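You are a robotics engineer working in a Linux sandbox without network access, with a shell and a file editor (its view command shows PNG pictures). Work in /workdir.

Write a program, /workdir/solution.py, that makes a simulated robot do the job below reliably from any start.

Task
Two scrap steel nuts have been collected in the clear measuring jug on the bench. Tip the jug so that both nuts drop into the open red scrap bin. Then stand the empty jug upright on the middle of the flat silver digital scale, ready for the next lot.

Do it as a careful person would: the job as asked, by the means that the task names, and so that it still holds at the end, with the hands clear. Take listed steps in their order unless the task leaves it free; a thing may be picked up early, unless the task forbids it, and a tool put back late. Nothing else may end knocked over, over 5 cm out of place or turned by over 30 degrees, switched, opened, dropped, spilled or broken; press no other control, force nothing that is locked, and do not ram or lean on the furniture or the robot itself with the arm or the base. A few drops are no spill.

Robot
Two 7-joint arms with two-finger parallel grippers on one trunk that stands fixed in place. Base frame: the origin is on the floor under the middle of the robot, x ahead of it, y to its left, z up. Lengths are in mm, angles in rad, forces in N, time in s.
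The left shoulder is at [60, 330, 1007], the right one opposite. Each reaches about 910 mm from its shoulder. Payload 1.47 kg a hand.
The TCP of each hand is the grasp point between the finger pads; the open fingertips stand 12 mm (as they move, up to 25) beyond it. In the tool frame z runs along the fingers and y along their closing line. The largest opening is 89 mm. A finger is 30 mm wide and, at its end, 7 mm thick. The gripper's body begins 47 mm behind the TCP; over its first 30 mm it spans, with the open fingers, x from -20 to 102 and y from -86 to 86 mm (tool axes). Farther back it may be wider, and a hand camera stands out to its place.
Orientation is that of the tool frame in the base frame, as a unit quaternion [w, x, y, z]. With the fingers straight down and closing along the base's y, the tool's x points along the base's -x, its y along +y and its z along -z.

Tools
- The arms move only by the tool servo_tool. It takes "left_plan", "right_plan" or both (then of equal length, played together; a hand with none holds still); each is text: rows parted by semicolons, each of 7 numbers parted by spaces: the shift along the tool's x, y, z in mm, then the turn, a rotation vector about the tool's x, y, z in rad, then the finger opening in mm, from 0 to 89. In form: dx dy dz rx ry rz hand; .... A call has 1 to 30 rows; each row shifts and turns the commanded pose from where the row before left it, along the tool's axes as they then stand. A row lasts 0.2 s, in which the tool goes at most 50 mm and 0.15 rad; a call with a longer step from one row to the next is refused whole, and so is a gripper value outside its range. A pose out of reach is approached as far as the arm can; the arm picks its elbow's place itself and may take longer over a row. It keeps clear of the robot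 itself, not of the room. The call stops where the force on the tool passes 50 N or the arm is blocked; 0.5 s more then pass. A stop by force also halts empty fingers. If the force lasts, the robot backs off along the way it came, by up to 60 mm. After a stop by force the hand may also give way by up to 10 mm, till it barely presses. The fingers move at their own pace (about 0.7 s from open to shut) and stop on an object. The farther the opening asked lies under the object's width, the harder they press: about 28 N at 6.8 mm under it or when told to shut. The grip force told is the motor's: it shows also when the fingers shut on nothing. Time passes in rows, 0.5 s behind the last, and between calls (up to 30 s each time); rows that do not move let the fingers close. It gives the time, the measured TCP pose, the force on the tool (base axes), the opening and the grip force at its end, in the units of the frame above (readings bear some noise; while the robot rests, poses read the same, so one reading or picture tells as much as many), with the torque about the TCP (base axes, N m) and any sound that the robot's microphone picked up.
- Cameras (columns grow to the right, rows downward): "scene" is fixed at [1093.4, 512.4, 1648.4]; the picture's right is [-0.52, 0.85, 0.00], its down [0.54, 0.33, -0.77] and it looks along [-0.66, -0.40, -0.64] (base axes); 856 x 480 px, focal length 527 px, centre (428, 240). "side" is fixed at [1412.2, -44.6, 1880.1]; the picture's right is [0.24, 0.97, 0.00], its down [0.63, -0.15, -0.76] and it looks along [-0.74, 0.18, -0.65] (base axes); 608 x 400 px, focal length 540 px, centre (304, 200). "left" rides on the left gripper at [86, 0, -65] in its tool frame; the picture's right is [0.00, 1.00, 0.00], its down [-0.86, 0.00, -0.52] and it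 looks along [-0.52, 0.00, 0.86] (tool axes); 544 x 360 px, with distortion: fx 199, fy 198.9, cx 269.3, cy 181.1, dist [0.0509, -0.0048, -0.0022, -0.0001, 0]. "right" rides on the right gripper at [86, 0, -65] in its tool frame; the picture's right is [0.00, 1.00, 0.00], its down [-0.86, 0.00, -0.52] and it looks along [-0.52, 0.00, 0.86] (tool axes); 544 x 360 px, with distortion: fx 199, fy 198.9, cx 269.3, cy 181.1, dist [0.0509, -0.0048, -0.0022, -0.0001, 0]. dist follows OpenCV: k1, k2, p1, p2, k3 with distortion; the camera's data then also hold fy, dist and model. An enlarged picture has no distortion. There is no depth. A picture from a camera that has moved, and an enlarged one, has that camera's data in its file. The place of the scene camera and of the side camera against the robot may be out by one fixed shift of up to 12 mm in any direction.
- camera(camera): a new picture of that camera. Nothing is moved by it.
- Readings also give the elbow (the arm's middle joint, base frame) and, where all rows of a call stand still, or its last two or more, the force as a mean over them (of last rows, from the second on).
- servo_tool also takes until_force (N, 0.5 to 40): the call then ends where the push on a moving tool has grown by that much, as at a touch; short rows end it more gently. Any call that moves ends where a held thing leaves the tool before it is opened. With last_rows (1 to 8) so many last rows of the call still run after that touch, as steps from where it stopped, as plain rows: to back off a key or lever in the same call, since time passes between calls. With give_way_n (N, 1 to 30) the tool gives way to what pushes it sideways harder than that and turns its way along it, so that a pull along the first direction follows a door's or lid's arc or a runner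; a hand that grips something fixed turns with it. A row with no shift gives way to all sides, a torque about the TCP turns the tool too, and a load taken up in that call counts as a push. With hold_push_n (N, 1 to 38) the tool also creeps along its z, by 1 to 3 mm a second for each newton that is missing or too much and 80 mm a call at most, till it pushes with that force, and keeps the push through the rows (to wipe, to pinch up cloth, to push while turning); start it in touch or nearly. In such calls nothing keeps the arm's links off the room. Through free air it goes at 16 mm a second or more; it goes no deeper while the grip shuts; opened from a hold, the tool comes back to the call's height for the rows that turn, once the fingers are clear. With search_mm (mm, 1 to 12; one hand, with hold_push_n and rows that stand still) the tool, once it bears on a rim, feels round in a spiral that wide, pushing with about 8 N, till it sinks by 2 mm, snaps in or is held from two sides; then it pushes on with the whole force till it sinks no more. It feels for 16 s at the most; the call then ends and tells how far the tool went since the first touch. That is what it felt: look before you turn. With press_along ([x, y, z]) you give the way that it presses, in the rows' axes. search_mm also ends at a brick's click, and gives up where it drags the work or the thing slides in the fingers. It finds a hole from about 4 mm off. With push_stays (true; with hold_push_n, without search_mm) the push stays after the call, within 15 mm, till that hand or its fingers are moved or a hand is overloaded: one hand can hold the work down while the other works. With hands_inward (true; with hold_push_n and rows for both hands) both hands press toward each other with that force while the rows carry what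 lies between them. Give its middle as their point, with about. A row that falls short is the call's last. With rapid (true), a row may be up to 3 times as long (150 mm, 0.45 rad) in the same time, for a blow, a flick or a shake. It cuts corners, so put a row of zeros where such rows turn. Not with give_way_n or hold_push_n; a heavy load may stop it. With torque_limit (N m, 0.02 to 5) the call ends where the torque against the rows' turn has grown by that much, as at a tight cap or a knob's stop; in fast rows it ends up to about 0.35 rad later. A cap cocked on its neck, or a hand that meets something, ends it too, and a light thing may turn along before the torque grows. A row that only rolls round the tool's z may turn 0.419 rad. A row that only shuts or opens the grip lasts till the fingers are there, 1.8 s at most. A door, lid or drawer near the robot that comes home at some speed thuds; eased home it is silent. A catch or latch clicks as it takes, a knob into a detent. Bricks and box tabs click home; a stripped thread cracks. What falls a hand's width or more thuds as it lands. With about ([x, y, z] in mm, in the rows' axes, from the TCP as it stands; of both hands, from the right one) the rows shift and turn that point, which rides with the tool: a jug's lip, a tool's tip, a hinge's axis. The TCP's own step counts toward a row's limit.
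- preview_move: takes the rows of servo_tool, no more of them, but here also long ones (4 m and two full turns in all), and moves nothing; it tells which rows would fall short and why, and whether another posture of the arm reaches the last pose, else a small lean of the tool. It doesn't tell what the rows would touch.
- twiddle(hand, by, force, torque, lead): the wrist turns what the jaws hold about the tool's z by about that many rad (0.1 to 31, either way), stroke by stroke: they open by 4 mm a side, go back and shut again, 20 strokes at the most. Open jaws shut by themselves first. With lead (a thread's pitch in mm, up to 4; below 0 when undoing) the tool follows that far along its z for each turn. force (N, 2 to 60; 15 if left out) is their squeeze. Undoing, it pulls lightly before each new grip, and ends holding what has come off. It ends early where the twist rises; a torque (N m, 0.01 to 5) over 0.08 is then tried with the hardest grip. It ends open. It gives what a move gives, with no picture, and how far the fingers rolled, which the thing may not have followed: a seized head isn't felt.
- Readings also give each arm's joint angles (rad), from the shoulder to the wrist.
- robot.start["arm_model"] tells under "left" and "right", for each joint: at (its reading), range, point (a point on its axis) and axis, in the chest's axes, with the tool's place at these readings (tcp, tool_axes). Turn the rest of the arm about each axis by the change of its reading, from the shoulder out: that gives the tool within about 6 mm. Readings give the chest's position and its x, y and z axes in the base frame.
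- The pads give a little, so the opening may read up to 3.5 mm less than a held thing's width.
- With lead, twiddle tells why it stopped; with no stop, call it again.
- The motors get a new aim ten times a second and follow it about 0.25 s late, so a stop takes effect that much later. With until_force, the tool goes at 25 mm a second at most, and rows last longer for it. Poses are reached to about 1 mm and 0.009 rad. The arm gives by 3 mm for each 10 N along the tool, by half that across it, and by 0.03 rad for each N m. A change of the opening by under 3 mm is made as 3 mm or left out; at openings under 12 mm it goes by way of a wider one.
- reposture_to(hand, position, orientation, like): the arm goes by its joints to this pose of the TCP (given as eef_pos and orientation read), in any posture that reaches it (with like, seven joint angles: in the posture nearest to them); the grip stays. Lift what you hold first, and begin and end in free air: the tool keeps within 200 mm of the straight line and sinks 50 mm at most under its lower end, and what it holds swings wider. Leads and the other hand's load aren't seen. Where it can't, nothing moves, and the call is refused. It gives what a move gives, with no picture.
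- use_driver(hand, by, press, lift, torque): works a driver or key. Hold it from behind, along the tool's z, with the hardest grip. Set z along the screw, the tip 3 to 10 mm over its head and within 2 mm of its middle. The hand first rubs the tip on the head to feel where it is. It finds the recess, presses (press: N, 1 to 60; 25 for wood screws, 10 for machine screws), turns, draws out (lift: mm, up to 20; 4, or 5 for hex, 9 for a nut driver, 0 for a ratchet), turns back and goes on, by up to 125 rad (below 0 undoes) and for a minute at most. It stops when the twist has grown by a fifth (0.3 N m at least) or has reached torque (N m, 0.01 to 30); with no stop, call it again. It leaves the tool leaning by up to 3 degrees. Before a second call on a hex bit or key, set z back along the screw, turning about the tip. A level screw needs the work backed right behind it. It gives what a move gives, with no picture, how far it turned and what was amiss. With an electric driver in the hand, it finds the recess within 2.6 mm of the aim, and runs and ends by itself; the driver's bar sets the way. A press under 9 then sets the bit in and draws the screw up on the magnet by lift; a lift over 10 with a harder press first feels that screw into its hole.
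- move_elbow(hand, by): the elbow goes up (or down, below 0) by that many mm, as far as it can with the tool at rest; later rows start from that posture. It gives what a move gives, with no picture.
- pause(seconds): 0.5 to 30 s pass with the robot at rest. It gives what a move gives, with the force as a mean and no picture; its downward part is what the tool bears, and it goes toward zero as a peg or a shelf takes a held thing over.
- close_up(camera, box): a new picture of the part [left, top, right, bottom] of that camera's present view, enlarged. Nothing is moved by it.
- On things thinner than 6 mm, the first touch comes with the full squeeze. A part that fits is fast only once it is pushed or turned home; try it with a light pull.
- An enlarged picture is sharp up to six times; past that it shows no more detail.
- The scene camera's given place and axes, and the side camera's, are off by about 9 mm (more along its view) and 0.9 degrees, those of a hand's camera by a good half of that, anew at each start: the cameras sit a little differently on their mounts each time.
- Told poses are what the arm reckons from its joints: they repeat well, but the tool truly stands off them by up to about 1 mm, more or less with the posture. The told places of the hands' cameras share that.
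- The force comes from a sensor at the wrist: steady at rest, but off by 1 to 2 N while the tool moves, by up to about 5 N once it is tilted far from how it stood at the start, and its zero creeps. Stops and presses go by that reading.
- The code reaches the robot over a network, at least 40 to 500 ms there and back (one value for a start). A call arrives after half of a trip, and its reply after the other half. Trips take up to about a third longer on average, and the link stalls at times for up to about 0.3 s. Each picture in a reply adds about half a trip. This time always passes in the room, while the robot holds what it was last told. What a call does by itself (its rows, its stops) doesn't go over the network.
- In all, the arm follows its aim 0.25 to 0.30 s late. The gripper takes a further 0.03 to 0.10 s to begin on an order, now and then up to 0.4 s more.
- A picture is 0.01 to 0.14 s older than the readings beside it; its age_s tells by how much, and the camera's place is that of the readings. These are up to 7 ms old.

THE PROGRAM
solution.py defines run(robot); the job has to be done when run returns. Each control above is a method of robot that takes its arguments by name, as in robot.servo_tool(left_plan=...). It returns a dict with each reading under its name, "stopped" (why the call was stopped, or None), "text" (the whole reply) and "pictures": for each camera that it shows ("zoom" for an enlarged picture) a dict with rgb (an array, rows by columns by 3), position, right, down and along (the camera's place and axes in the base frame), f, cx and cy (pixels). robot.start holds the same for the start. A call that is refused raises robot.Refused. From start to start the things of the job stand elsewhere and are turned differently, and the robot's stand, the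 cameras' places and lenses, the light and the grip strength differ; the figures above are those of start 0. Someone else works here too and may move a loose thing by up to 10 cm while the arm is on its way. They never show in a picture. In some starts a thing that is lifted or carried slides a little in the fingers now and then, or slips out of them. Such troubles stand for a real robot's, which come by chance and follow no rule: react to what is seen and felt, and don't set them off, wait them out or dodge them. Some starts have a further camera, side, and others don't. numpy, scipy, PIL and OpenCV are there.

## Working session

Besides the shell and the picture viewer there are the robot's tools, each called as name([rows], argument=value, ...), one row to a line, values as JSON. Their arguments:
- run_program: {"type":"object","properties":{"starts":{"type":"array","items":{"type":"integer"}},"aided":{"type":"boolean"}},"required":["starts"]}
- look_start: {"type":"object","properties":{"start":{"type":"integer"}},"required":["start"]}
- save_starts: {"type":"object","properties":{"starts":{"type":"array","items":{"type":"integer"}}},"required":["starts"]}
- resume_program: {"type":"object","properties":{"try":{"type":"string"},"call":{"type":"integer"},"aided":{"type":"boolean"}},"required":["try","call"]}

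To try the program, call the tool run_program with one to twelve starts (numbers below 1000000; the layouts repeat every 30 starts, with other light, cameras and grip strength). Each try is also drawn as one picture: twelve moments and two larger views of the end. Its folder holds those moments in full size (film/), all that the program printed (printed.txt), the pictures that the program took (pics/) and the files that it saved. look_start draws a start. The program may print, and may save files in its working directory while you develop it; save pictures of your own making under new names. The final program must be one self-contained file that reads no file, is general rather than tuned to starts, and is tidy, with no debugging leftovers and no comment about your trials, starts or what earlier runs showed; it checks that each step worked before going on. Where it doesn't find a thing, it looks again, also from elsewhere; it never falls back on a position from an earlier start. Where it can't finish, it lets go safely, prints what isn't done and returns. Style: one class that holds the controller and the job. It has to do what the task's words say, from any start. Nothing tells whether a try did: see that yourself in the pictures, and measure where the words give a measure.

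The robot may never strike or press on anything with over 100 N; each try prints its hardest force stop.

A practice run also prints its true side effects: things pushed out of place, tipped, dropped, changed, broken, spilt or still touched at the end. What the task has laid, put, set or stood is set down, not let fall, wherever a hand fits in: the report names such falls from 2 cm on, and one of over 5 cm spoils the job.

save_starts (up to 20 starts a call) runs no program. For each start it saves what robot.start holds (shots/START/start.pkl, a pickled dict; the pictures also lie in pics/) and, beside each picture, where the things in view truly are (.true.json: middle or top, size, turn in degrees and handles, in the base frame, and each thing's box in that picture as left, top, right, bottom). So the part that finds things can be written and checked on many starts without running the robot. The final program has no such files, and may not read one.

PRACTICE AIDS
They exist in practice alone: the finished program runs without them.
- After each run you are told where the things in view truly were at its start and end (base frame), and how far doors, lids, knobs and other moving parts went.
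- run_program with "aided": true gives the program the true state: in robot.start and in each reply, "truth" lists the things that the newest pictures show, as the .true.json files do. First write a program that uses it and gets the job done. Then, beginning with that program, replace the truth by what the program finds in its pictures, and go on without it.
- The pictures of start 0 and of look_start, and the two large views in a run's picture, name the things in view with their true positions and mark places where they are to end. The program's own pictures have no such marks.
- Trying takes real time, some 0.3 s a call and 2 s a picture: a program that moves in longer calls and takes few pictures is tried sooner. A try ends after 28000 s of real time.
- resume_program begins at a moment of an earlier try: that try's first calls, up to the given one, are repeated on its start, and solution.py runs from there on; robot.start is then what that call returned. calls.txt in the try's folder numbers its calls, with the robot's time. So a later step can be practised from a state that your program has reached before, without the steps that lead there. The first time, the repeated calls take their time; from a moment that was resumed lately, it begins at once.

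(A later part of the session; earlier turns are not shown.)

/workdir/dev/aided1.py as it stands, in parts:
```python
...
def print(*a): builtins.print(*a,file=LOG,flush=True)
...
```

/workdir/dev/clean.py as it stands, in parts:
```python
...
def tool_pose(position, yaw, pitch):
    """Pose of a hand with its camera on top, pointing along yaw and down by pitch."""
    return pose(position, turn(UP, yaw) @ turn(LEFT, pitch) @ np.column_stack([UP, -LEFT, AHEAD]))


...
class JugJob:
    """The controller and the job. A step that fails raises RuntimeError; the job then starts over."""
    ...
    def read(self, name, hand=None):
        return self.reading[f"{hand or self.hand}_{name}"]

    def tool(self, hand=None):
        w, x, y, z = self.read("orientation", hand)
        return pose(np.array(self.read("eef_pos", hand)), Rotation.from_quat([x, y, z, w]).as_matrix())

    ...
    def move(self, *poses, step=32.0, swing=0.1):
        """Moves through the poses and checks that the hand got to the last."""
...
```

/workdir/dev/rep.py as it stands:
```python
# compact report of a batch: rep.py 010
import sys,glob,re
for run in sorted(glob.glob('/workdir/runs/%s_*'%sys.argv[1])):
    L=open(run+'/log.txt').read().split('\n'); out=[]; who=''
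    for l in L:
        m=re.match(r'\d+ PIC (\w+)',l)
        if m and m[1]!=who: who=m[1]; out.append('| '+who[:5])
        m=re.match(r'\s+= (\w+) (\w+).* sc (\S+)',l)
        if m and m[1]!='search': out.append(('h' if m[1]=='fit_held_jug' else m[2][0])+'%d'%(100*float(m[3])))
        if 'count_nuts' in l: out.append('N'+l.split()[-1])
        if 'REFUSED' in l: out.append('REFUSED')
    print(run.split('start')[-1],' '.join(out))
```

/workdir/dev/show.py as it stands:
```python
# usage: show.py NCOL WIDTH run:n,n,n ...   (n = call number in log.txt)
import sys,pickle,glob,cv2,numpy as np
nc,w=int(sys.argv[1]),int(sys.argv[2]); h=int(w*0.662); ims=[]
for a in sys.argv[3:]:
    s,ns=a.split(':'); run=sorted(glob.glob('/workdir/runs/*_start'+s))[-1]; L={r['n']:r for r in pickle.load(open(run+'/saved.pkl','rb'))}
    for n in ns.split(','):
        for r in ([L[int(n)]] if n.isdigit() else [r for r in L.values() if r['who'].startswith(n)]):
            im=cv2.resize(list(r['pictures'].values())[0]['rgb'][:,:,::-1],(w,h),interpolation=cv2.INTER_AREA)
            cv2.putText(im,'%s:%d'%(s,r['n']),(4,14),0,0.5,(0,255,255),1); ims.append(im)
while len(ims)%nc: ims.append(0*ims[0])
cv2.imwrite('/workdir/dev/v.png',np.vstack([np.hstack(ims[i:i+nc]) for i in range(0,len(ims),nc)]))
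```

run_program(starts=[101,102,103,104,105,106,107,108,109,110])

```text
start 101: the program ran to its end; ended at 40 s after 29 calls; force stops 2, the hardest at 50 N; side effects: jug tipped; jug is still touched; picture: runs/010_start101/film.png
truly, at the start (base frame, mm): measuring jug middle [635.0, 293.0, 922.0], turned 180.0 degrees; scrap bin middle [672.0, 115.0, 912.0], turned 77.0 degrees; M16 nut middle [630.0, 293.0, 860.0], turned -90.0 degrees; M16 nut middle [670.0, 293.0, 860.0], turned -90.0 degrees; kitchen scale pan top [658.0, -117.0, 868.0], turned -90.0 degrees; kitchen scale tare button middle [554.0, -172.0, 869.0], slid to -0.0 (shut 0.0, open 2.0); kitchen scale middle [640.0, -117.0, 859.0], turned -90.0 degrees
truly, at the end (base frame, mm): measuring jug middle [599.0, 296.0, 945.0], turned -179.0 degrees; scrap bin middle [672.0, 115.0, 912.0], turned 77.0 degrees; M16 nut middle [571.0, 299.0, 884.0], turned -95.0 degrees; M16 nut middle [587.0, 292.0, 867.0], turned -95.0 degrees; kitchen scale pan top [658.0, -117.0, 868.0], turned -90.0 degrees; left bench drawer middle [697.0, 117.0, 734.0], slid to 0.0 (shut 0.0, open 400.0); kitchen scale middle [640.0, -117.0, 859.0], turned -90.0 degrees
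truly, parts that move: kitchen scale tare button slides from 0 (shut) to 2 (open) mm: -0 at the start, -0 to -0 on the way, -0 at the end; left bench drawer slides from 0 (shut) to 400 (open) mm: 0 at the start, 0 to 0 on the way, 0 at the end
Trouble: the jug does not sit in the fingers as it should
Trouble while letting go: the arm was stopped in row 8 (left hand): the force on the tool passed its limit at 50 N (the readings are from after the stop); the commanded pose is now the measured one
Trouble while letting go: the arm was stopped in row 8 (left hand): the force on the tool passed its limit at 50 N (the readings are from after the stop); the commanded pose is now the measured one
Not done: the nuts were not tipped into the bin.
Not done: the jug is not on the middle of the scale.

start 102: the program ran to its end; ended at 153 s after 120 calls; force stops 0; side effects: none; picture: runs/010_start102/film.png
truly, at the start (base frame, mm): measuring jug middle [635.0, 193.0, 922.0], turned 180.0 degrees; scrap bin middle [674.0, -4.0, 912.0], turned -103.0 degrees; M16 nut middle [630.0, 193.0, 860.0], turned -90.0 degrees; M16 nut middle [670.0, 193.0, 860.0], turned -90.0 degrees; kitchen scale pan top [658.0, -217.0, 868.0], turned -90.0 degrees; kitchen scale tare button middle [554.0, -272.0, 869.0], slid to -0.0 (shut 0.0, open 2.0)
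truly, at the end (base frame, mm): measuring jug middle [645.0, -211.0, 940.0], turned 159.0 degrees; scrap bin middle [674.0, -3.0, 912.0], turned -103.0 degrees; M16 nut middle [781.0, 24.0, 860.0], turned -58.0 degrees; M16 nut middle [726.0, -52.0, 860.0], turned 159.0 degrees; kitchen scale pan top [658.0, -217.0, 868.0], turned -90.0 degrees; kitchen scale tare button middle [554.0, -272.0, 869.0], slid to -0.0 (shut 0.0, open 2.0); kitchen scale middle [640.0, -217.0, 859.0], turned -90.0 degrees; small bronze bush middle [820.0, -247.0, 871.0], turned -90.0 degrees
truly, parts that move: kitchen scale tare button slides from 0 (shut) to 2 (open) mm: -0 at the start, -0 to -0 on the way, -0 at the end; left bench drawer slides from 0 (shut) to 400 (open) mm: 0 at the start, 0 to 0 on the way, 0 at the end
Trouble: the jug does not seem to stand on the bench or the scale
Trouble: the jug does not seem to stand on the bench or the scale
The jug stands on the scale.

start 103: the program ran to its end; ended at 67 s after 42 calls; force stops 0; side effects: none; picture: runs/010_start103/film.png
truly, at the start (base frame, mm): measuring jug middle [635.0, 349.0, 922.0], turned 180.0 degrees; scrap bin middle [605.0, 149.0, 912.0], turned 91.0 degrees; M16 nut middle [630.0, 349.0, 860.0], turned -90.0 degrees; M16 nut middle [670.0, 349.0, 860.0], turned -90.0 degrees; kitchen scale pan top [658.0, -61.0, 868.0], turned -90.0 degrees
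truly, at the end (base frame, mm): measuring jug middle [645.0, -60.0, 940.0], turned 174.0 degrees; scrap bin middle [605.0, 151.0, 912.0], turned 91.0 degrees; M16 nut middle [557.0, 107.0, 866.0], turned -84.0 degrees; M16 nut middle [702.0, 99.0, 866.0], turned -178.0 degrees; kitchen scale pan top [658.0, -61.0, 868.0], turned -90.0 degrees; kitchen scale tare button middle [554.0, -116.0, 869.0], slid to -0.0 (shut 0.0, open 2.0); kitchen scale middle [640.0, -61.0, 859.0], turned -90.0 degrees; small bronze bush middle [820.0, -91.0, 871.0], turned -90.0 degrees; large bronze bush middle [820.0, -166.0, 871.0], turned -50.0 degrees
truly, parts that move: kitchen scale tare button slides from 0 (shut) to 2 (open) mm: -0 at the start, -0 to -0 on the way, -0 at the end; left bench drawer slides from 0 (shut) to 400 (open) mm: 0 at the start, 0 to 0 on the way, 0 at the end
The jug stands on the scale.

start 104: the program ran to its end; ended at 76 s after 42 calls; force stops 0; side effects: none; picture: runs/010_start104/film.png
truly, at the start (base frame, mm): measuring jug middle [685.0, 254.0, 922.0], turned 180.0 degrees; scrap bin middle [711.0, 68.0, 912.0], turned 105.0 degrees; M16 nut middle [680.0, 254.0, 860.0], turned -90.0 degrees; M16 nut middle [720.0, 254.0, 860.0], turned -90.0 degrees; kitchen scale pan top [708.0, -156.0, 868.0], turned -90.0 degrees; kitchen scale tare button middle [604.0, -211.0, 869.0], slid to -0.0 (shut 0.0, open 2.0)
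truly, at the end (base frame, mm): measuring jug middle [695.0, -154.0, 940.0], turned 173.0 degrees; scrap bin middle [712.0, 69.0, 912.0], turned 105.0 degrees; M16 nut middle [775.0, 124.0, 860.0], turned -106.0 degrees; M16 nut middle [636.0, -5.0, 860.0], turned 32.0 degrees; kitchen scale pan top [708.0, -156.0, 868.0], turned -90.0 degrees; kitchen scale tare button middle [604.0, -211.0, 869.0], slid to -0.0 (shut 0.0, open 2.0); kitchen scale middle [690.0, -156.0, 859.0], turned -90.0 degrees; small bronze bush middle [870.0, -186.0, 871.0], turned -90.0 degrees; large bronze bush middle [870.0, -261.0, 871.0], turned -50.0 degrees
truly, parts that move: kitchen scale tare button slides from 0 (shut) to 2 (open) mm: -0 at the start, -0 to -0 on the way, -0 at the end; left bench drawer slides from 0 (shut) to 400 (open) mm: 0 at the start, 0 to 0 on the way, 0 at the end
The jug stands on the scale.

start 105: the program ran to its end; ended at 69 s after 42 calls; force stops 0; side effects: none; picture: runs/010_start105/film.png
truly, at the start (base frame, mm): measuring jug middle [685.0, 452.0, 922.0], turned 180.0 degrees; scrap bin middle [750.0, 242.0, 912.0], turned -90.0 degrees; M16 nut middle [680.0, 452.0, 860.0], turned -90.0 degrees; M16 nut middle [720.0, 452.0, 860.0], turned -90.0 degrees; kitchen scale pan top [708.0, 42.0, 868.0], turned -90.0 degrees
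truly, at the end (base frame, mm): measuring jug middle [696.0, 45.0, 940.0], turned 169.0 degrees; scrap bin middle [750.0, 242.0, 912.0], turned -90.0 degrees; M16 nut middle [743.0, 295.0, 866.0], turned 16.0 degrees; M16 nut middle [679.0, 247.0, 866.0], turned 135.0 degrees; kitchen scale pan top [708.0, 42.0, 868.0], turned -90.0 degrees; kitchen scale tare button middle [604.0, -13.0, 869.0], slid to -0.0 (shut 0.0, open 2.0); kitchen scale middle [690.0, 42.0, 859.0], turned -90.0 degrees; small bronze bush middle [870.0, 12.0, 871.0], turned -90.0 degrees
truly, parts that move: left bench drawer slides from 0 (shut) to 400 (open) mm: 0 at the start, 0 to 0 on the way, 0 at the end; kitchen scale tare button slides from 0 (shut) to 2 (open) mm: -0 at the start, -0 to -0 on the way, -0 at the end
The jug stands on the scale.

start 106: the program ran to its end; ended at 148 s after 110 calls; force stops 0; side effects: none; picture: runs/010_start106/film.png
truly, at the start (base frame, mm): measuring jug middle [685.0, 239.0, 922.0], turned 180.0 degrees; scrap bin middle [812.0, 50.0, 912.0], turned -113.0 degrees; M16 nut middle [680.0, 239.0, 860.0], turned -90.0 degrees; M16 nut middle [720.0, 239.0, 860.0], turned -90.0 degrees; kitchen scale pan top [708.0, -171.0, 868.0], turned -90.0 degrees
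truly, at the end (base frame, mm): measuring jug middle [694.0, -163.0, 940.0], turned 142.0 degrees; scrap bin middle [811.0, 50.0, 912.0], turned -113.0 degrees; M16 nut middle [733.0, 45.0, 860.0], turned 11.0 degrees; M16 nut middle [781.0, 117.0, 866.0], turned 132.0 degrees; kitchen scale pan top [708.0, -171.0, 868.0], turned -90.0 degrees; kitchen scale tare button middle [604.0, -226.0, 869.0], slid to -0.0 (shut 0.0, open 2.0); kitchen scale middle [690.0, -171.0, 859.0], turned -90.0 degrees; small bronze bush middle [870.0, -201.0, 871.0], turned -90.0 degrees
truly, parts that move: kitchen scale tare button slides from 0 (shut) to 2 (open) mm: -0 at the start, -0 to -0 on the way, -0 at the end; left bench drawer slides from 0 (shut) to 400 (open) mm: 0 at the start, 0 to 0 on the way, 0 at the end
Trouble: the jug does not sit in the fingers as it should
Trouble: the jug does not sit in the fingers as it should
The jug stands on the scale.

start 107: the program ran to its end; ended at 71 s after 42 calls; force stops 0; side effects: none; picture: runs/010_start107/film.png
truly, at the start (base frame, mm): measuring jug middle [727.0, 200.0, 922.0], turned 180.0 degrees; scrap bin middle [685.0, 7.0, 912.0], turned -112.0 degrees; M16 nut middle [722.0, 200.0, 860.0], turned -90.0 degrees; M16 nut middle [762.0, 200.0, 860.0], turned -90.0 degrees; kitchen scale pan top [750.0, -210.0, 868.0], turned -90.0 degrees
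truly, at the end (base frame, mm): measuring jug middle [734.0, -207.0, 940.0], turned 166.0 degrees; scrap bin middle [685.0, 7.0, 912.0], turned -112.0 degrees; M16 nut middle [681.0, 35.0, 866.0], turned -100.0 degrees; M16 nut middle [661.0, 60.0, 866.0], turned -104.0 degrees; kitchen scale pan top [750.0, -210.0, 868.0], turned -90.0 degrees; kitchen scale tare button middle [646.0, -265.0, 869.0], slid to -0.0 (shut 0.0, open 2.0); kitchen scale middle [732.0, -210.0, 859.0], turned -90.0 degrees; small bronze bush middle [912.0, -240.0, 871.0], turned -90.0 degrees
truly, parts that move: left bench drawer slides from 0 (shut) to 400 (open) mm: 0 at the start, 0 to 0 on the way, 0 at the end; kitchen scale tare button slides from 0 (shut) to 2 (open) mm: -0 at the start, -0 to -0 on the way, -0 at the end
The jug stands on the scale.

start 108: the program ran to its end; ended at 72 s after 52 calls; force stops 0; side effects: none; picture: runs/010_start108/film.png
truly, at the start (base frame, mm): measuring jug middle [635.0, 338.0, 922.0], turned 180.0 degrees; scrap bin middle [753.0, 155.0, 912.0], turned -89.0 degrees; M16 nut middle [630.0, 338.0, 860.0], turned -90.0 degrees; M16 nut middle [670.0, 338.0, 860.0], turned -90.0 degrees; kitchen scale pan top [658.0, -72.0, 868.0], turned -90.0 degrees; kitchen scale tare button middle [554.0, -127.0, 869.0], slid to -0.0 (shut 0.0, open 2.0); kitchen scale middle [640.0, -72.0, 859.0], turned -90.0 degrees
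truly, at the end (base frame, mm): measuring jug middle [645.0, -63.0, 940.0], turned 146.0 degrees; scrap bin middle [753.0, 156.0, 912.0], turned -89.0 degrees; M16 nut middle [757.0, 137.0, 866.0], turned 126.0 degrees; M16 nut middle [718.0, 168.0, 860.0], turned 135.0 degrees; kitchen scale pan top [658.0, -72.0, 868.0], turned -90.0 degrees; kitchen scale tare button middle [554.0, -127.0, 869.0], slid to -0.0 (shut 0.0, open 2.0); kitchen scale middle [640.0, -72.0, 859.0], turned -90.0 degrees; small bronze bush middle [820.0, -102.0, 871.0], turned -90.0 degrees
truly, parts that move: kitchen scale tare button slides from 0 (shut) to 2 (open) mm: -0 at the start, -0 to -0 on the way, -0 at the end; left bench drawer slides from 0 (shut) to 400 (open) mm: 0 at the start, 0 to 0 on the way, 0 at the end
The jug stands on the scale.

start 109: the program ran to its end; ended at 66 s after 42 calls; force stops 0; side effects: none; picture: runs/010_start109/film.png
truly, at the start (base frame, mm): measuring jug middle [685.0, 323.0, 922.0], turned 180.0 degrees; scrap bin middle [725.0, 86.0, 912.0], turned 90.0 degrees; M16 nut middle [680.0, 323.0, 860.0], turned -90.0 degrees; M16 nut middle [720.0, 323.0, 860.0], turned -90.0 degrees; kitchen scale pan top [708.0, -87.0, 868.0], turned -90.0 degrees
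truly, at the end (base frame, mm): measuring jug middle [695.0, -90.0, 940.0], turned -171.0 degrees; scrap bin middle [724.0, 88.0, 912.0], turned 90.0 degrees; M16 nut middle [658.0, 137.0, 860.0], turned 139.0 degrees; M16 nut middle [820.0, 147.0, 866.0], turned -15.0 degrees; kitchen scale pan top [708.0, -87.0, 868.0], turned -90.0 degrees; kitchen scale tare button middle [604.0, -142.0, 869.0], slid to -0.0 (shut 0.0, open 2.0); kitchen scale middle [690.0, -87.0, 859.0], turned -90.0 degrees; small bronze bush middle [870.0, -117.0, 871.0], turned -90.0 degrees; large bronze bush middle [870.0, -192.0, 871.0], turned -50.0 degrees
truly, parts that move: kitchen scale tare button slides from 0 (shut) to 2 (open) mm: -0 at the start, -0 to -0 on the way, -0 at the end; left bench drawer slides from 0 (shut) to 400 (open) mm: 0 at the start, 0 to 0 on the way, 0 at the end
The jug stands on the scale.

start 110: the program ran to its end; ended at 66 s after 42 calls; force stops 0; side effects: none; picture: runs/010_start110/film.png
truly, at the start (base frame, mm): measuring jug middle [635.0, 199.0, 922.0], turned 180.0 degrees; scrap bin middle [700.0, -11.0, 912.0], turned -90.0 degrees; M16 nut middle [630.0, 199.0, 860.0], turned -90.0 degrees; M16 nut middle [670.0, 199.0, 860.0], turned -90.0 degrees; kitchen scale pan top [658.0, -211.0, 868.0], turned -90.0 degrees; kitchen scale tare button middle [554.0, -266.0, 869.0], slid to -0.0 (shut 0.0, open 2.0)
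truly, at the end (base frame, mm): measuring jug middle [645.0, -211.0, 940.0], turned 172.0 degrees; scrap bin middle [700.0, -11.0, 912.0], turned -90.0 degrees; M16 nut middle [725.0, 41.0, 860.0], turned -46.0 degrees; M16 nut middle [676.0, -49.0, 860.0], turned 41.0 degrees; kitchen scale pan top [658.0, -211.0, 868.0], turned -90.0 degrees; kitchen scale tare button middle [554.0, -266.0, 869.0], slid to -0.0 (shut 0.0, open 2.0); kitchen scale middle [640.0, -211.0, 859.0], turned -90.0 degrees; small bronze bush middle [820.0, -241.0, 871.0], turned -90.0 degrees; large bronze bush middle [820.0, -316.0, 871.0], turned -50.0 degrees
truly, parts that move: kitchen scale tare button slides from 0 (shut) to 2 (open) mm: -0 at the start, -0 to -0 on the way, -0 at the end; left bench drawer slides from 0 (shut) to 400 (open) mm: 0 at the start, 0 to 0 on the way, 0 at the end; right bench drawer slides from 0 (shut) to 400 (open) mm: 0 at the start, 0 to 0 on the way, 0 at the end
The jug stands on the scale.
```

```bash
cd /workdir; python3 dev/rep.py 010 | cut -c1-420; tail -22 runs/010_start101/log.txt | cut -c1-260; echo; grep -n -B3 -A2 'let_go\|count_n' runs/010_start106/log.txt | grep -A1 'fit_held\|count' | cut -c1-200 | head -20; grep -B1 -A0 'follow jug' runs/010_start102/log.txt | grep -A1 'check\|overlook' | grep -v '^--' | cut -c1-120 | tail -20; python3 dev/show.py 4 480 101:take 106:empty
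```

```text
101 | surve j40 b30 s80 j81 b28 s79 | take_ j72 j95 j77 j85 h35
102 | surve j88 b27 s77 j97 b30 s49 | take_ j79 j94 j84 j91 h89 b28 | empty h66 b24 h62 b23 N7 | stand h72 s54 h84 s32 | check j56 j62 | surve j92 b31 s56 j38 b27 s73 | take_ j56 j61 j85 j94 h77 b18 | stand h70 s49 h82 s31 | check j56 j63 | surve j95 b31 s62 j37 b27 s71 j36 b35 s75 j47 b33 s55 | take_ j56 j63 j86 j95 h72 b18 | stand h71 s57 h88 s32 | check j56 j68 s75
103 | surve j43 b22 s81 j82 b30 s83 | take_ j73 j88 j77 j85 h88 b18 | empty h61 b20 h56 b21 N6 | stand h73 s56 h83 s33 | check j51 j64 s70
104 | surve j90 b21 s56 j89 b26 s63 | take_ j81 j95 j84 j75 h81 b26 | empty h59 b25 h61 b24 N6 | stand h63 s56 h78 s45 | check j56 j64 s79
105 | surve j41 b23 s68 j96 b35 s80 | take_ j76 j87 j81 j83 h88 b28 | empty h68 b25 h67 b25 N6 | stand h73 s55 h84 s46 | check j56 j59 s77
106 | surve j90 b34 s78 j91 b32 s59 | take_ j83 j95 j79 j82 h40 | surve j91 b36 s79 j89 b34 s78 | take_ j81 j98 j81 j84 h33 | surve j93 b36 s79 j89 b34 s78 j91 b31 s81 j90 b34 s82 | take_ j84 j96 j81 j79 h84 b31 | empty h62 b24 h56 b25 N6 | stand h62 s68 h71 s41 | check j64 j70 s75
107 | surve j72 b28 s73 j89 b31 s59 | take_ j73 j90 j79 j74 h77 b19 | empty h56 b24 h57 b24 N6 | stand h73 s56 h83 s41 | check j55 j62 s74
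108 | surve j36 b28 s78 j36 b34 s79 j82 b30 s82 j91 b31 s82 | take_ j75 j86 j79 j84 h86 b26 | empty h54 b23 h51 b24 N6 | stand h60 s56 h70 s34 | check j57 j65 s73
109 | surve j40 b23 s77 j87 b25 s56 | take_ j79 j90 j79 j75 h81 b27 | empty h56 b24 h56 b25 N6 | stand h69 s48 h81 s49 | check j64 j75 s77
110 | surve j87 b24 s78 j84 b30 s61 | take_ j76 j90 j81 j84 h82 b30 | empty h65 b24 h67 b24 N7 | stand h63 s50 h79 s46 | check j59 j61 s76
     = follow jug [649.2, 296.5, 853.0] 1 sc 0.72
14 PIC take_jug/overlook_jug/look_closer/look {'camera': 'left', 'box': [149, 75, 389, 233]}
     = follow jug [649.2, 296.0, 852.5] 1 sc 0.95
15 take_jug/approach_handle/move/servo t 21.3 None [488.8, 295.0, 983.2] F [-1.9, 1.7, 1.4] w 60.0 q [0.8, -0.7, -0.8, 2.82, -2.57, 0.53, 2.21] 
16 PIC take_jug/approach_handle/look {'camera': 'left'}
     = follow jug [650.2, 296.0, 850.0] 1 sc 0.77
17 take_jug/approach_handle/move/servo t 23.3 None [554.6, 296.1, 945.7] F [-1.8, 1.9, 1.5] w 60.0 q [1.16, -0.37, -1.1, 2.61, -2.78, 0.6, 2.56] 
18 PIC take_jug/approach_handle/look {'camera': 'left'}
     = follow jug [649.5, 295.0, 850.0] -1 sc 0.85
19 take_jug/set_fingers/servo t 25.3 None [554.2, 295.5, 945.4] F [-2.0, 2.2, 1.5] w 21.6 q [1.16, -0.37, -1.1, 2.61, -2.78, 0.6, 2.56] 
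20 PIC take_jug/look {'camera': 'left'}
21 take_jug/move_jug/move/servo t 27.7 None [554.3, 295.3, 960.8] F [-1.9, 1.7, -1.1] w 21.6 q [1.1, -0.41, -1.04, 2.6, -2.72, 0.56, 2.48] 
22 take_jug/move_jug/move/servo t 29.8 None [554.2, 295.1, 1110.4] F [-1.7, 1.7, -0.7] w 22.1 q [0.68, -0.55, -0.63, 2.45, -2.08, 0.27, 1.84] 
23 PIC take_jug/look_at_held_jug/look {'camera': 'left'}
     = fit_held_jug change [-3.0, -0.0, 1.5] [-1.3, 14.9, -10.3] sc 0.35
24 let_go/move/servo t 31.5 None [553.5, 295.7, 1169.5] F [-1.8, 1.8, -1.4] w 22.1 q [0.55, -0.58, -0.51, 2.41, -1.67, 0.21, 1.46] 
25 let_go/move_jug/move/servo t 32.4 None [555.1, 295.7, 1151.4] F [-1.6, 1.9, -0.8] w 22.1 q [0.56, -0.55, -0.53, 2.41, -1.81, 0.2, 1.59] 
26 let_go/set_down/move_jug/move/servo t 34.8 stopped in row 8 (left hand): the force on the tool passed its limit at 50 N (the readings are from after the stop); the commanded pose is now the measured one [561.8, 295.7, 1018.6] F [-2.6, 1.8, 2.0] w 21.6 q [0.
27 let_go/move/servo t 35.9 None [561.3, 296.0, 1078.3] F [-1.8, 2.0, -1.2] w 21.6 q [0.8, -0.52, -0.74, 2.48, -2.37, 0.35, 2.11] 
28 let_go/move_jug/move/servo t 37.5 None [554.4, 295.8, 1150.0] F [-1.7, 1.9, -1.0] w 21.6 q [0.5, -0.54, -0.49, 2.41, -1.82, 0.18, 1.62] 
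29 let_go/set_down/move_jug/move/servo t 40.0 stopped in row 8 (left hand): the force on the tool passed its limit at 50 N (the readings are from after the stop); the commanded pose is now the measured one [561.8, 295.4, 1015.3] F [-2.8, 1.6, 2.7] w 21.6 q [0.
END {'jug': [649.88, 296.0, 850.0, -0.04], 'bin': [662.88, 109.88, 850.0, 6.05], 'scale': [651.5, -123.0, 868.0, -0.0]} shift [-1.8, -0.0, 1.8]

40-     = fit_held_jug change [-2.7, 0.0, -0.6] [-0.1, 11.7, -0.8] sc 0.40
41:24 let_go/move/servo t 30.3 None [605.8, 236.8, 1169.1] F [-0.3, -0.3, -1.7] w 21.3 q [-0.17, -0.29, 0.19, 2.21, -1.57, -0.0, 1.63] 
--
86-     = fit_held_jug change [0.3, -0.0, 0.3] [1.4, 12.8, 12.6] sc 0.33
87:53 let_go/move/servo t 67.0 None [598.1, 233.7, 1169.0] F [-0.4, -0.4, -1.9] w 22.0 q [0.02, -0.31, 0.03, 2.22, -1.68, 0.04, 1.7] 
--
165-     = fit_held_jug change [1.8, 0.0, -0.3] [0.0, 1.9, 1.7] sc 0.56
166-     = follow bin [807.5, 46.5, 850.0] 157 sc 0.25
167:     = count_nuts 6
168-99 stand_jug_on_scale/move_jug/move/servo t 133.0 None [653.6, 36.3, 1112.0] F [-0.8, -0.4, -1.5] w 21.7 q [-0.85, 1.42, 1.82, 1.96, -2.09, 0.66, 0.78] 
40 PIC check_jug_on_scale/overlook_jug/look {'camera': 'left'}
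     = follow jug [668.2, -217.5, 860.5] -19 sc 0.57
41 PIC check_jug_on_scale/overlook_jug/look_closer/look {'camera': 'left', 'box': [154, 78, 382, 229]}
     = follow jug [669.2, -219.0, 857.0] -19 sc 0.62
54 PIC take_jug/overlook_jug/look {'camera': 'left'}
     = follow jug [668.2, -217.0, 858.5] -19 sc 0.57
55 PIC take_jug/overlook_jug/look_closer/look {'camera': 'left', 'box': [156, 81, 383, 231]}
     = follow jug [668.5, -218.2, 857.5] -18 sc 0.61
74 PIC check_jug_on_scale/overlook_jug/look {'camera': 'left'}
     = follow jug [660.2, -214.0, 862.5] -21 sc 0.56
75 PIC check_jug_on_scale/overlook_jug/look_closer/look {'camera': 'left', 'box': [155, 80, 381, 230]}
     = follow jug [662.0, -215.2, 858.0] -21 sc 0.63
98 PIC take_jug/overlook_jug/look {'camera': 'left'}
     = follow jug [660.5, -213.2, 862.0] -21 sc 0.57
99 PIC take_jug/overlook_jug/look_closer/look {'camera': 'left', 'box': [154, 77, 383, 229]}
     = follow jug [655.0, -212.0, 868.0] -21 sc 0.63
118 PIC check_jug_on_scale/overlook_jug/look {'camera': 'left'}
     = follow jug [665.0, -214.5, 861.0] -21 sc 0.56
119 PIC check_jug_on_scale/overlook_jug/look_closer/look {'camera': 'left', 'box': [155, 79, 381, 229]}
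     = follow jug [659.5, -212.8, 867.5] -20 sc 0.68
```

View /workdir/dev/v.png

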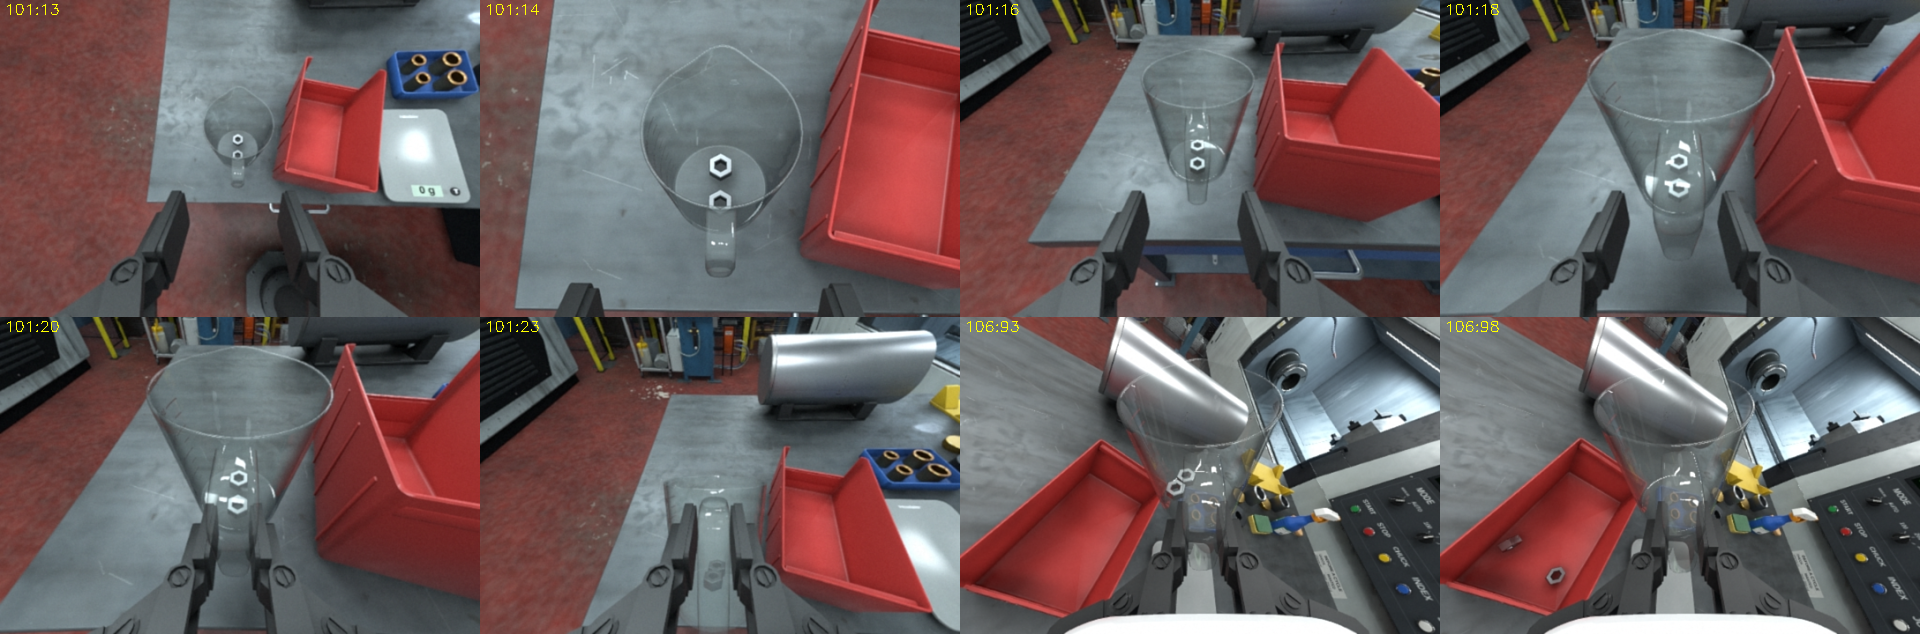

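View /workdir/runs/010_start101/film.png

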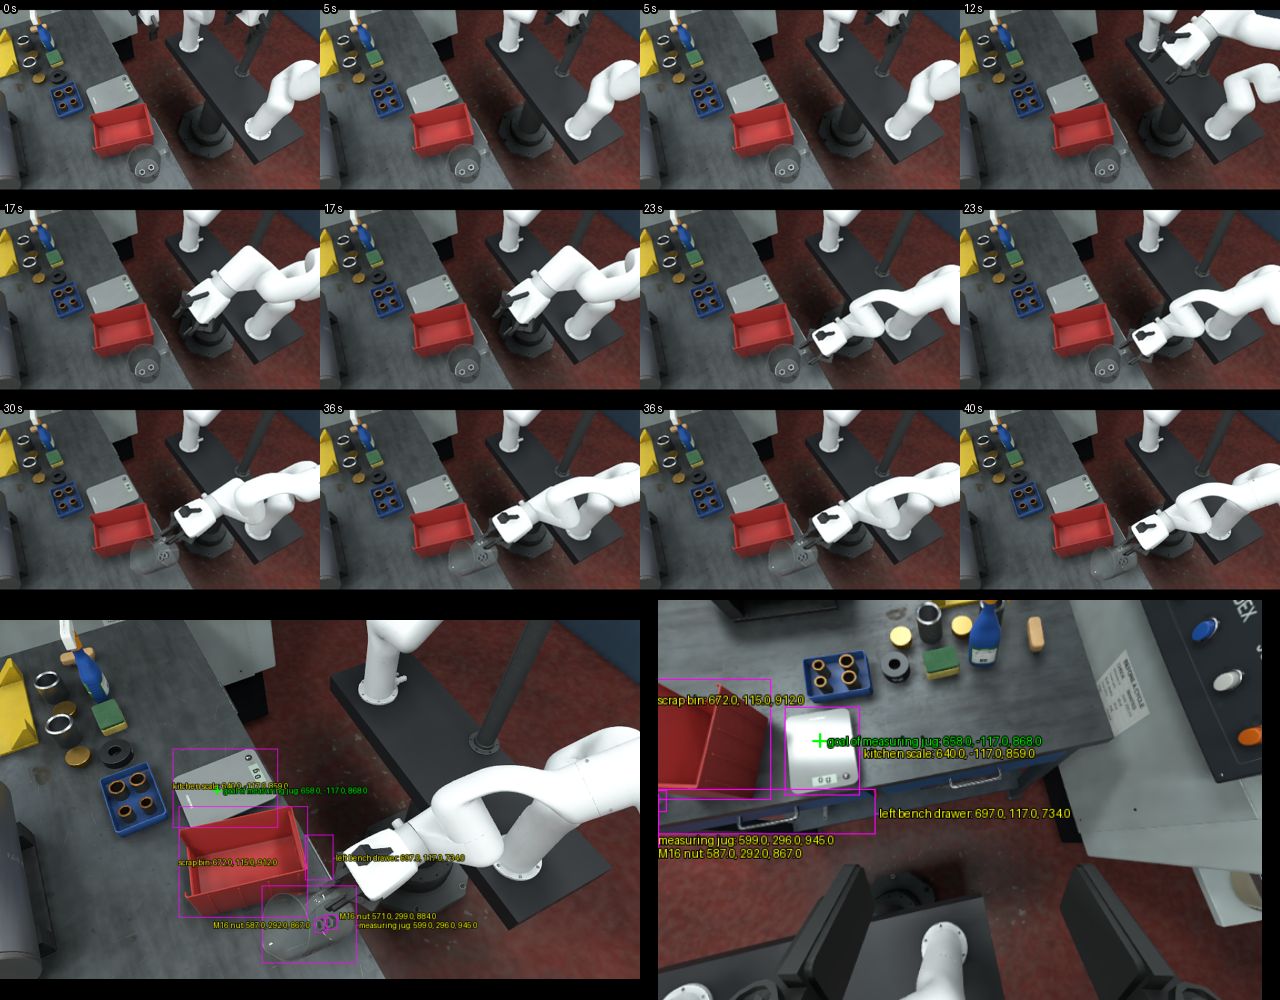

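```bash
cd /workdir; sed -n 34,50p runs/010_start106/log.txt | cut -c1-330; sed -n 80,96p runs/010_start106/log.txt | cut -c1-330;  python3 dev/show.py 4 480 106:20,23,49,52 102:40,41,75,119; sed -n 20,30p runs/010_start101/calls.txt | cut -c1-300
```

```text
     = follow jug [702.2, 235.5, 851.0] 0 sc 0.82
19 take_jug/set_fingers/servo t 24.4 None [606.1, 236.2, 944.9] F [-0.4, -0.1, 0.4] w 21.7 q [0.18, 0.02, 0.03, 2.38, -2.72, 0.52, 2.84] 
20 PIC take_jug/look {'camera': 'left'}
21 take_jug/move_jug/move/servo t 26.7 None [606.4, 235.8, 960.4] F [-0.7, -0.3, 0.2] w 21.7 q [0.18, -0.01, 0.02, 2.37, -2.7, 0.47, 2.81] 
22 take_jug/move_jug/move/servo t 28.6 None [606.4, 237.2, 1108.9] F [0.0, 0.2, -2.1] w 21.3 q [0.04, -0.22, 0.05, 2.2, -2.17, 0.1, 2.21] 
23 PIC take_jug/look_at_held_jug/look {'camera': 'left'}
     = fit_held_jug change [-2.7, 0.0, -0.6] [-0.1, 11.7, -0.8] sc 0.40
24 let_go/move/servo t 30.3 None [605.8, 236.8, 1169.1] F [-0.3, -0.3, -1.7] w 21.3 q [-0.17, -0.29, 0.19, 2.21, -1.57, -0.0, 1.63] 
25 let_go/move_jug/move/servo t 31.2 None [605.9, 236.6, 1148.8] F [-0.3, -0.3, -3.1] w 21.3 q [-0.16, -0.27, 0.19, 2.19, -1.82, 0.01, 1.88] 
26 let_go/set_down/move_jug/move/servo t 34.4 None [607.3, 236.7, 972.0] F [-0.7, -0.1, -1.7] w 21.3 q [0.17, -0.03, 0.03, 2.35, -2.69, 0.44, 2.79] 
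27 let_go/set_down/servo t 35.9 stopped in row 4 (left hand): the force on the tool changed by as much as was asked; the commanded pose now lies on the row's line, as far along as the tool got [607.0, 235.7, 965.8] F [-0.5, -0.7, -0.9] w 21.3 q [0.17, -0.02, 0.03, 2.37, -2.7, 0.47, 2.81] 
28 let_go/set_down/back_away/set_fingers/servo t 38.0 None [607.0, 235.9, 965.6] F [-0.6, -0.1, 0.1] w 59.8 q [0.17, -0.02, 0.03, 2.36, -2.7, 0.45, 2.81] 
29 let_go/set_down/back_away/move/servo t 39.9 None [536.1, 235.2, 1074.8] F [-0.5, 0.0, 0.2] w 59.8 q [0.04, -0.43, 0.1, 2.46, -2.32, 0.16, 2.4] 
30 survey/go_to_station t 42.9 None [399.7, 200.0, 1250.0] F [-0.4, -0.1, 0.5] w 59.8 q [0.52, -0.89, 0.04, 2.33, -0.51, 0.94, 0.7] 
31 PIC survey/look {'camera': 'left'}
     = search jug [688.2, 233.8, 856.0] 1 sc 0.60
32 PIC survey/look_closer/look {'camera': 'left', 'box': [167, 79, 340, 194]}
     = follow jug [693.0, 233.5, 851.5] 0 sc 0.84
48 take_jug/set_fingers/servo t 61.2 None [598.5, 233.7, 945.5] F [-0.5, -0.8, 0.5] w 21.7 q [0.33, -0.0, -0.11, 2.41, -2.75, 0.52, 2.87] 
49 PIC take_jug/look {'camera': 'left'}
50 take_jug/move_jug/move/servo t 63.6 None [598.4, 233.7, 960.9] F [-0.7, -0.5, -1.9] w 21.7 q [0.33, -0.03, -0.12, 2.39, -2.72, 0.47, 2.82] 
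51 take_jug/move_jug/move/servo t 65.5 None [598.0, 233.1, 1110.4] F [-0.5, -0.3, -2.1] w 22.0 q [0.18, -0.25, -0.06, 2.24, -2.21, 0.13, 2.23] 
52 PIC take_jug/look_at_held_jug/look {'camera': 'left'}
     = fit_held_jug change [0.3, -0.0, 0.3] [1.4, 12.8, 12.6] sc 0.33
53 let_go/move/servo t 67.0 None [598.1, 233.7, 1169.0] F [-0.4, -0.4, -1.9] w 22.0 q [0.02, -0.31, 0.03, 2.22, -1.68, 0.04, 1.7] 
54 let_go/move_jug/move/servo t 67.9 None [598.6, 233.8, 1151.0] F [-1.0, 0.1, -2.8] w 22.0 q [0.05, -0.29, 0.01, 2.22, -1.86, 0.05, 1.89] 
55 let_go/set_down/move_jug/move/servo t 70.3 None [598.3, 233.4, 972.5] F [-0.4, -0.5, 0.4] w 21.7 q [0.36, -0.06, -0.16, 2.39, -2.72, 0.46, 2.81] 
56 let_go/set_down/servo t 71.9 stopped in row 4 (left hand): the force on the tool changed by as much as was asked; the commanded pose now lies on the row's line, as far along as the tool got [597.9, 234.5, 966.1] F [-0.1, -0.3, 0.3] w 21.7 q [0.36, -0.05, -0.16, 2.4, -2.73, 0.49, 2.83] 
57 let_go/set_down/back_away/set_fingers/servo t 73.2 None [597.5, 234.1, 965.6] F [-0.5, 0.1, 0.0] w 59.8 q [0.36, -0.05, -0.16, 2.4, -2.72, 0.46, 2.82] 
58 let_go/set_down/back_away/move/servo t 75.1 None [527.2, 234.7, 1075.7] F [-0.3, 0.0, 0.5] w 59.8 q [0.2, -0.47, -0.04, 2.5, -2.27, 0.18, 2.3] 
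59 survey/go_to_station t 78.0 None [399.7, 200.1, 1249.7] F [-0.6, -0.4, 0.1] w 59.8 q [0.52, -0.88, 0.04, 2.32, -0.5, 0.95, 0.7] 
60 PIC survey/look {'camera': 'left'}
     = search jug [688.5, 229.5, 853.5] -1 sc 0.64
61 PIC survey/look_closer/look {'camera': 'left', 'box': [169, 78, 342, 193]}
20 25.5 s camera
21 27.7 s servo_tool
22 29.8 s servo_tool
23 30.0 s camera
24 31.5 s servo_tool
25 32.4 s servo_tool
26 34.8 s servo_tool
27 35.9 s servo_tool
28 37.5 s servo_tool
29 40.0 s servo_tool
```

View /workdir/dev/v.png

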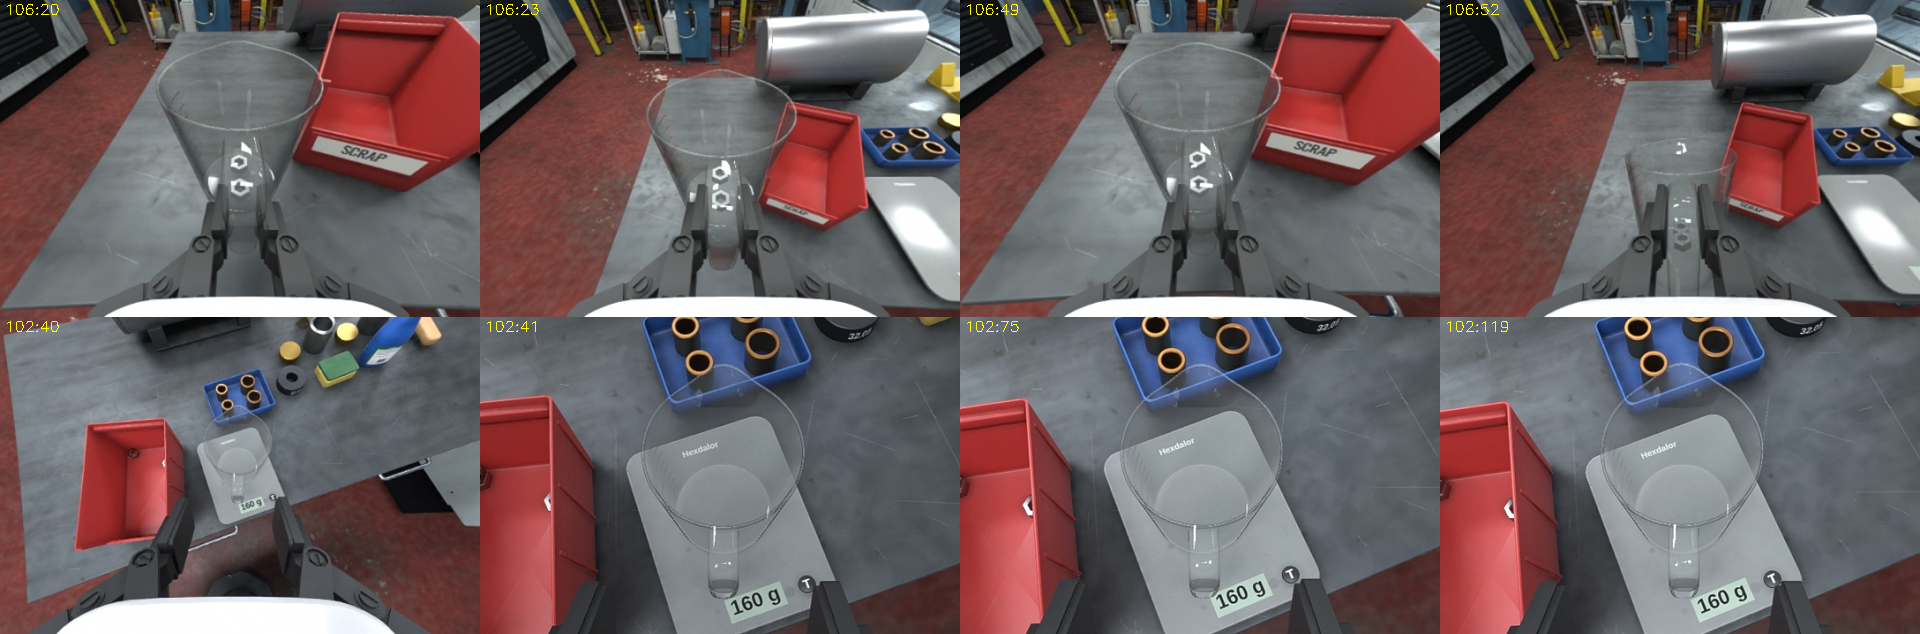

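```bash
cd /workdir; cat dev/clean.py > solution.py; cat >> solution.py <<'EOF'
import pickle
def run(robot):
    j=JugJob(robot); j.opening=0; S=[]
    def snap():
        r=robot.camera(camera='left'); S.append(dict(r,tool=j.tool()))
        t=[t for t in r['truth'] if 'jug' in t['name']][0]; p=robot.pause(seconds=1)
        print(j.read('eef_pos'),t['centre'],t.get('handles'),'tilt',t['tilt'],'F',p['left_wrist_force'],'T',p['left_torque'],p['left_grip_force'])
    snap()
    for pitch in (10,0,-10):
        T=j.tool(); j.move(tool_pose(T[:3,3]+[0,0,10],0.0,np.radians(pitch))); snap()
    pickle.dump(S,open('saved.pkl','wb'))
EOF
```

```text
(no output)
```

resume_program(try="010_start101", call=22, aided=true)

```text
start 101: the program ran to its end; ended at 41 s after 11 calls; force stops 0; side effects: jug is still touched; picture: runs/011_start101/film.png
truly, at the start (base frame, mm): measuring jug middle [635.0, 293.0, 922.0], turned 180.0 degrees; scrap bin middle [672.0, 115.0, 912.0], turned 77.0 degrees; M16 nut middle [630.0, 293.0, 860.0], turned -90.0 degrees; M16 nut middle [670.0, 293.0, 860.0], turned -90.0 degrees; kitchen scale pan top [658.0, -117.0, 868.0], turned -90.0 degrees; kitchen scale tare button middle [554.0, -172.0, 869.0], slid to -0.0 (shut 0.0, open 2.0); kitchen scale middle [640.0, -117.0, 859.0], turned -90.0 degrees
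truly, at the end (base frame, mm): measuring jug middle [618.0, 295.0, 1051.0], turned 180.0 degrees; scrap bin middle [672.0, 115.0, 912.0], turned 77.0 degrees; M16 nut middle [606.0, 298.0, 985.0], turned -95.0 degrees; M16 nut middle [626.0, 293.0, 972.0], turned -95.0 degrees; kitchen scale pan top [658.0, -117.0, 868.0], turned -90.0 degrees
truly, parts that move: kitchen scale tare button slides from 0 (shut) to 2 (open) mm: -0 at the start, -0 to -0 on the way, -0 at the end; left bench drawer slides from 0 (shut) to 400 (open) mm: 0 at the start, 0 to 0 on the way, 0 at the end
[554.0, 295.1, 1110.3] [594.0, 296.0, 1004.0] [[542.0, 295.0, 1066.0]] tilt 45 F [-1.8, 1.9, -0.8] T [-0.13, 0.21, -0.26] 27.7
[554.4, 295.1, 1119.5] [610.0, 297.0, 1022.0] [[549.0, 297.0, 1074.0]] tilt 35 F [-2.0, 2.2, -1.1] T [-0.09, 0.24, -0.32] 27.9
[553.9, 295.8, 1130.5] [626.0, 295.0, 1043.0] [[557.0, 296.0, 1084.0]] tilt 26 F [-2.1, 2.7, -1.5] T [-0.04, 0.29, -0.4] 28.2
[554.3, 295.5, 1139.8] [617.0, 295.0, 1050.0] [[553.0, 295.0, 1099.0]] tilt 32 F [-2.1, 3.1, -1.8] T [0.06, 0.27, -0.46] 28.0
```

resume_program(try="010_start106", call=22, aided=true)

```text
start 106: the program ran to its end; ended at 40 s after 11 calls; force stops 0; side effects: jug is still touched; picture: runs/012_start106/film.png
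truly, at the start (base frame, mm): measuring jug middle [685.0, 239.0, 922.0], turned 180.0 degrees; scrap bin middle [812.0, 50.0, 912.0], turned -113.0 degrees; M16 nut middle [680.0, 239.0, 860.0], turned -90.0 degrees; M16 nut middle [720.0, 239.0, 860.0], turned -90.0 degrees; kitchen scale pan top [708.0, -171.0, 868.0], turned -90.0 degrees
truly, at the end (base frame, mm): measuring jug middle [689.0, 237.0, 1137.0], turned -180.0 degrees; scrap bin middle [812.0, 50.0, 912.0], turned -113.0 degrees; M16 nut middle [698.0, 237.0, 1072.0], turned -89.0 degrees; M16 nut middle [720.0, 237.0, 1083.0], turned -89.0 degrees; kitchen scale pan top [708.0, -171.0, 868.0], turned -90.0 degrees
truly, parts that move: kitchen scale tare button slides from 0 (shut) to 2 (open) mm: -0 at the start, -0 to -0 on the way, -0 at the end; left bench drawer slides from 0 (shut) to 400 (open) mm: 0 at the start, 0 to 0 on the way, 0 at the end
[606.5, 237.2, 1109.1] [677.0, 238.0, 1067.0] [[597.0, 237.0, 1079.0]] tilt 3 F [-0.3, -0.2, -2.0] T [0.01, 0.21, 0.03] 28.0
[605.9, 237.3, 1119.4] [683.0, 237.0, 1090.0] [[602.0, 237.0, 1087.0]] tilt 7 F [-0.6, -0.7, -2.2] T [0.02, 0.21, 0.1] 27.8
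[606.2, 236.7, 1129.4] [687.0, 238.0, 1113.0] [[608.0, 237.0, 1097.0]] tilt 16 F [-0.3, 0.0, -2.1] T [-0.01, 0.26, 0.01] 27.5
[605.5, 236.8, 1139.1] [688.0, 237.0, 1137.0] [[613.0, 237.0, 1108.0]] tilt 26 F [-0.5, -0.1, -2.2] T [-0.01, 0.25, 0.02] 28.0
```

resume_program(try="010_start106", call=51, aided=true)

```text
start 106: the program ran to its end; ended at 75 s after 11 calls; force stops 0; side effects: jug is still touched; picture: runs/013_start106/film.png
truly, at the start (base frame, mm): measuring jug middle [685.0, 239.0, 922.0], turned 180.0 degrees; scrap bin middle [812.0, 50.0, 912.0], turned -113.0 degrees; M16 nut middle [680.0, 239.0, 860.0], turned -90.0 degrees; M16 nut middle [720.0, 239.0, 860.0], turned -90.0 degrees; kitchen scale pan top [708.0, -171.0, 868.0], turned -90.0 degrees
truly, at the end (base frame, mm): measuring jug middle [683.0, 235.0, 1147.0], turned -179.0 degrees; scrap bin middle [812.0, 50.0, 912.0], turned -113.0 degrees; M16 nut middle [687.0, 234.0, 1082.0], turned -88.0 degrees; M16 nut middle [710.0, 238.0, 1091.0], turned -79.0 degrees; kitchen scale pan top [708.0, -171.0, 868.0], turned -90.0 degrees
truly, parts that move: left bench drawer slides from 0 (shut) to 400 (open) mm: 0 at the start, 0 to 0 on the way, 0 at the end; kitchen scale tare button slides from 0 (shut) to 2 (open) mm: -0 at the start, -0 to -0 on the way, -0 at the end
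[597.6, 233.1, 1110.4] [678.0, 233.0, 1080.0] [[598.0, 233.0, 1094.0]] tilt 5 F [-0.2, -0.2, -1.8] T [0.02, 0.26, 0.03] 28.0
[597.7, 233.5, 1120.5] [681.0, 235.0, 1098.0] [[600.0, 233.0, 1104.0]] tilt 1 F [-0.6, 0.0, -1.9] T [0.0, 0.26, 0.01] 28.1
[597.9, 233.6, 1130.1] [684.0, 234.0, 1123.0] [[604.0, 234.0, 1114.0]] tilt 11 F [-0.6, -0.1, -2.1] T [0.0, 0.27, 0.02] 28.0
[597.4, 233.5, 1139.6] [683.0, 235.0, 1147.0] [[606.0, 234.0, 1125.0]] tilt 21 F [-0.4, -0.2, -2.3] T [-0.01, 0.24, 0.03] 27.6
```

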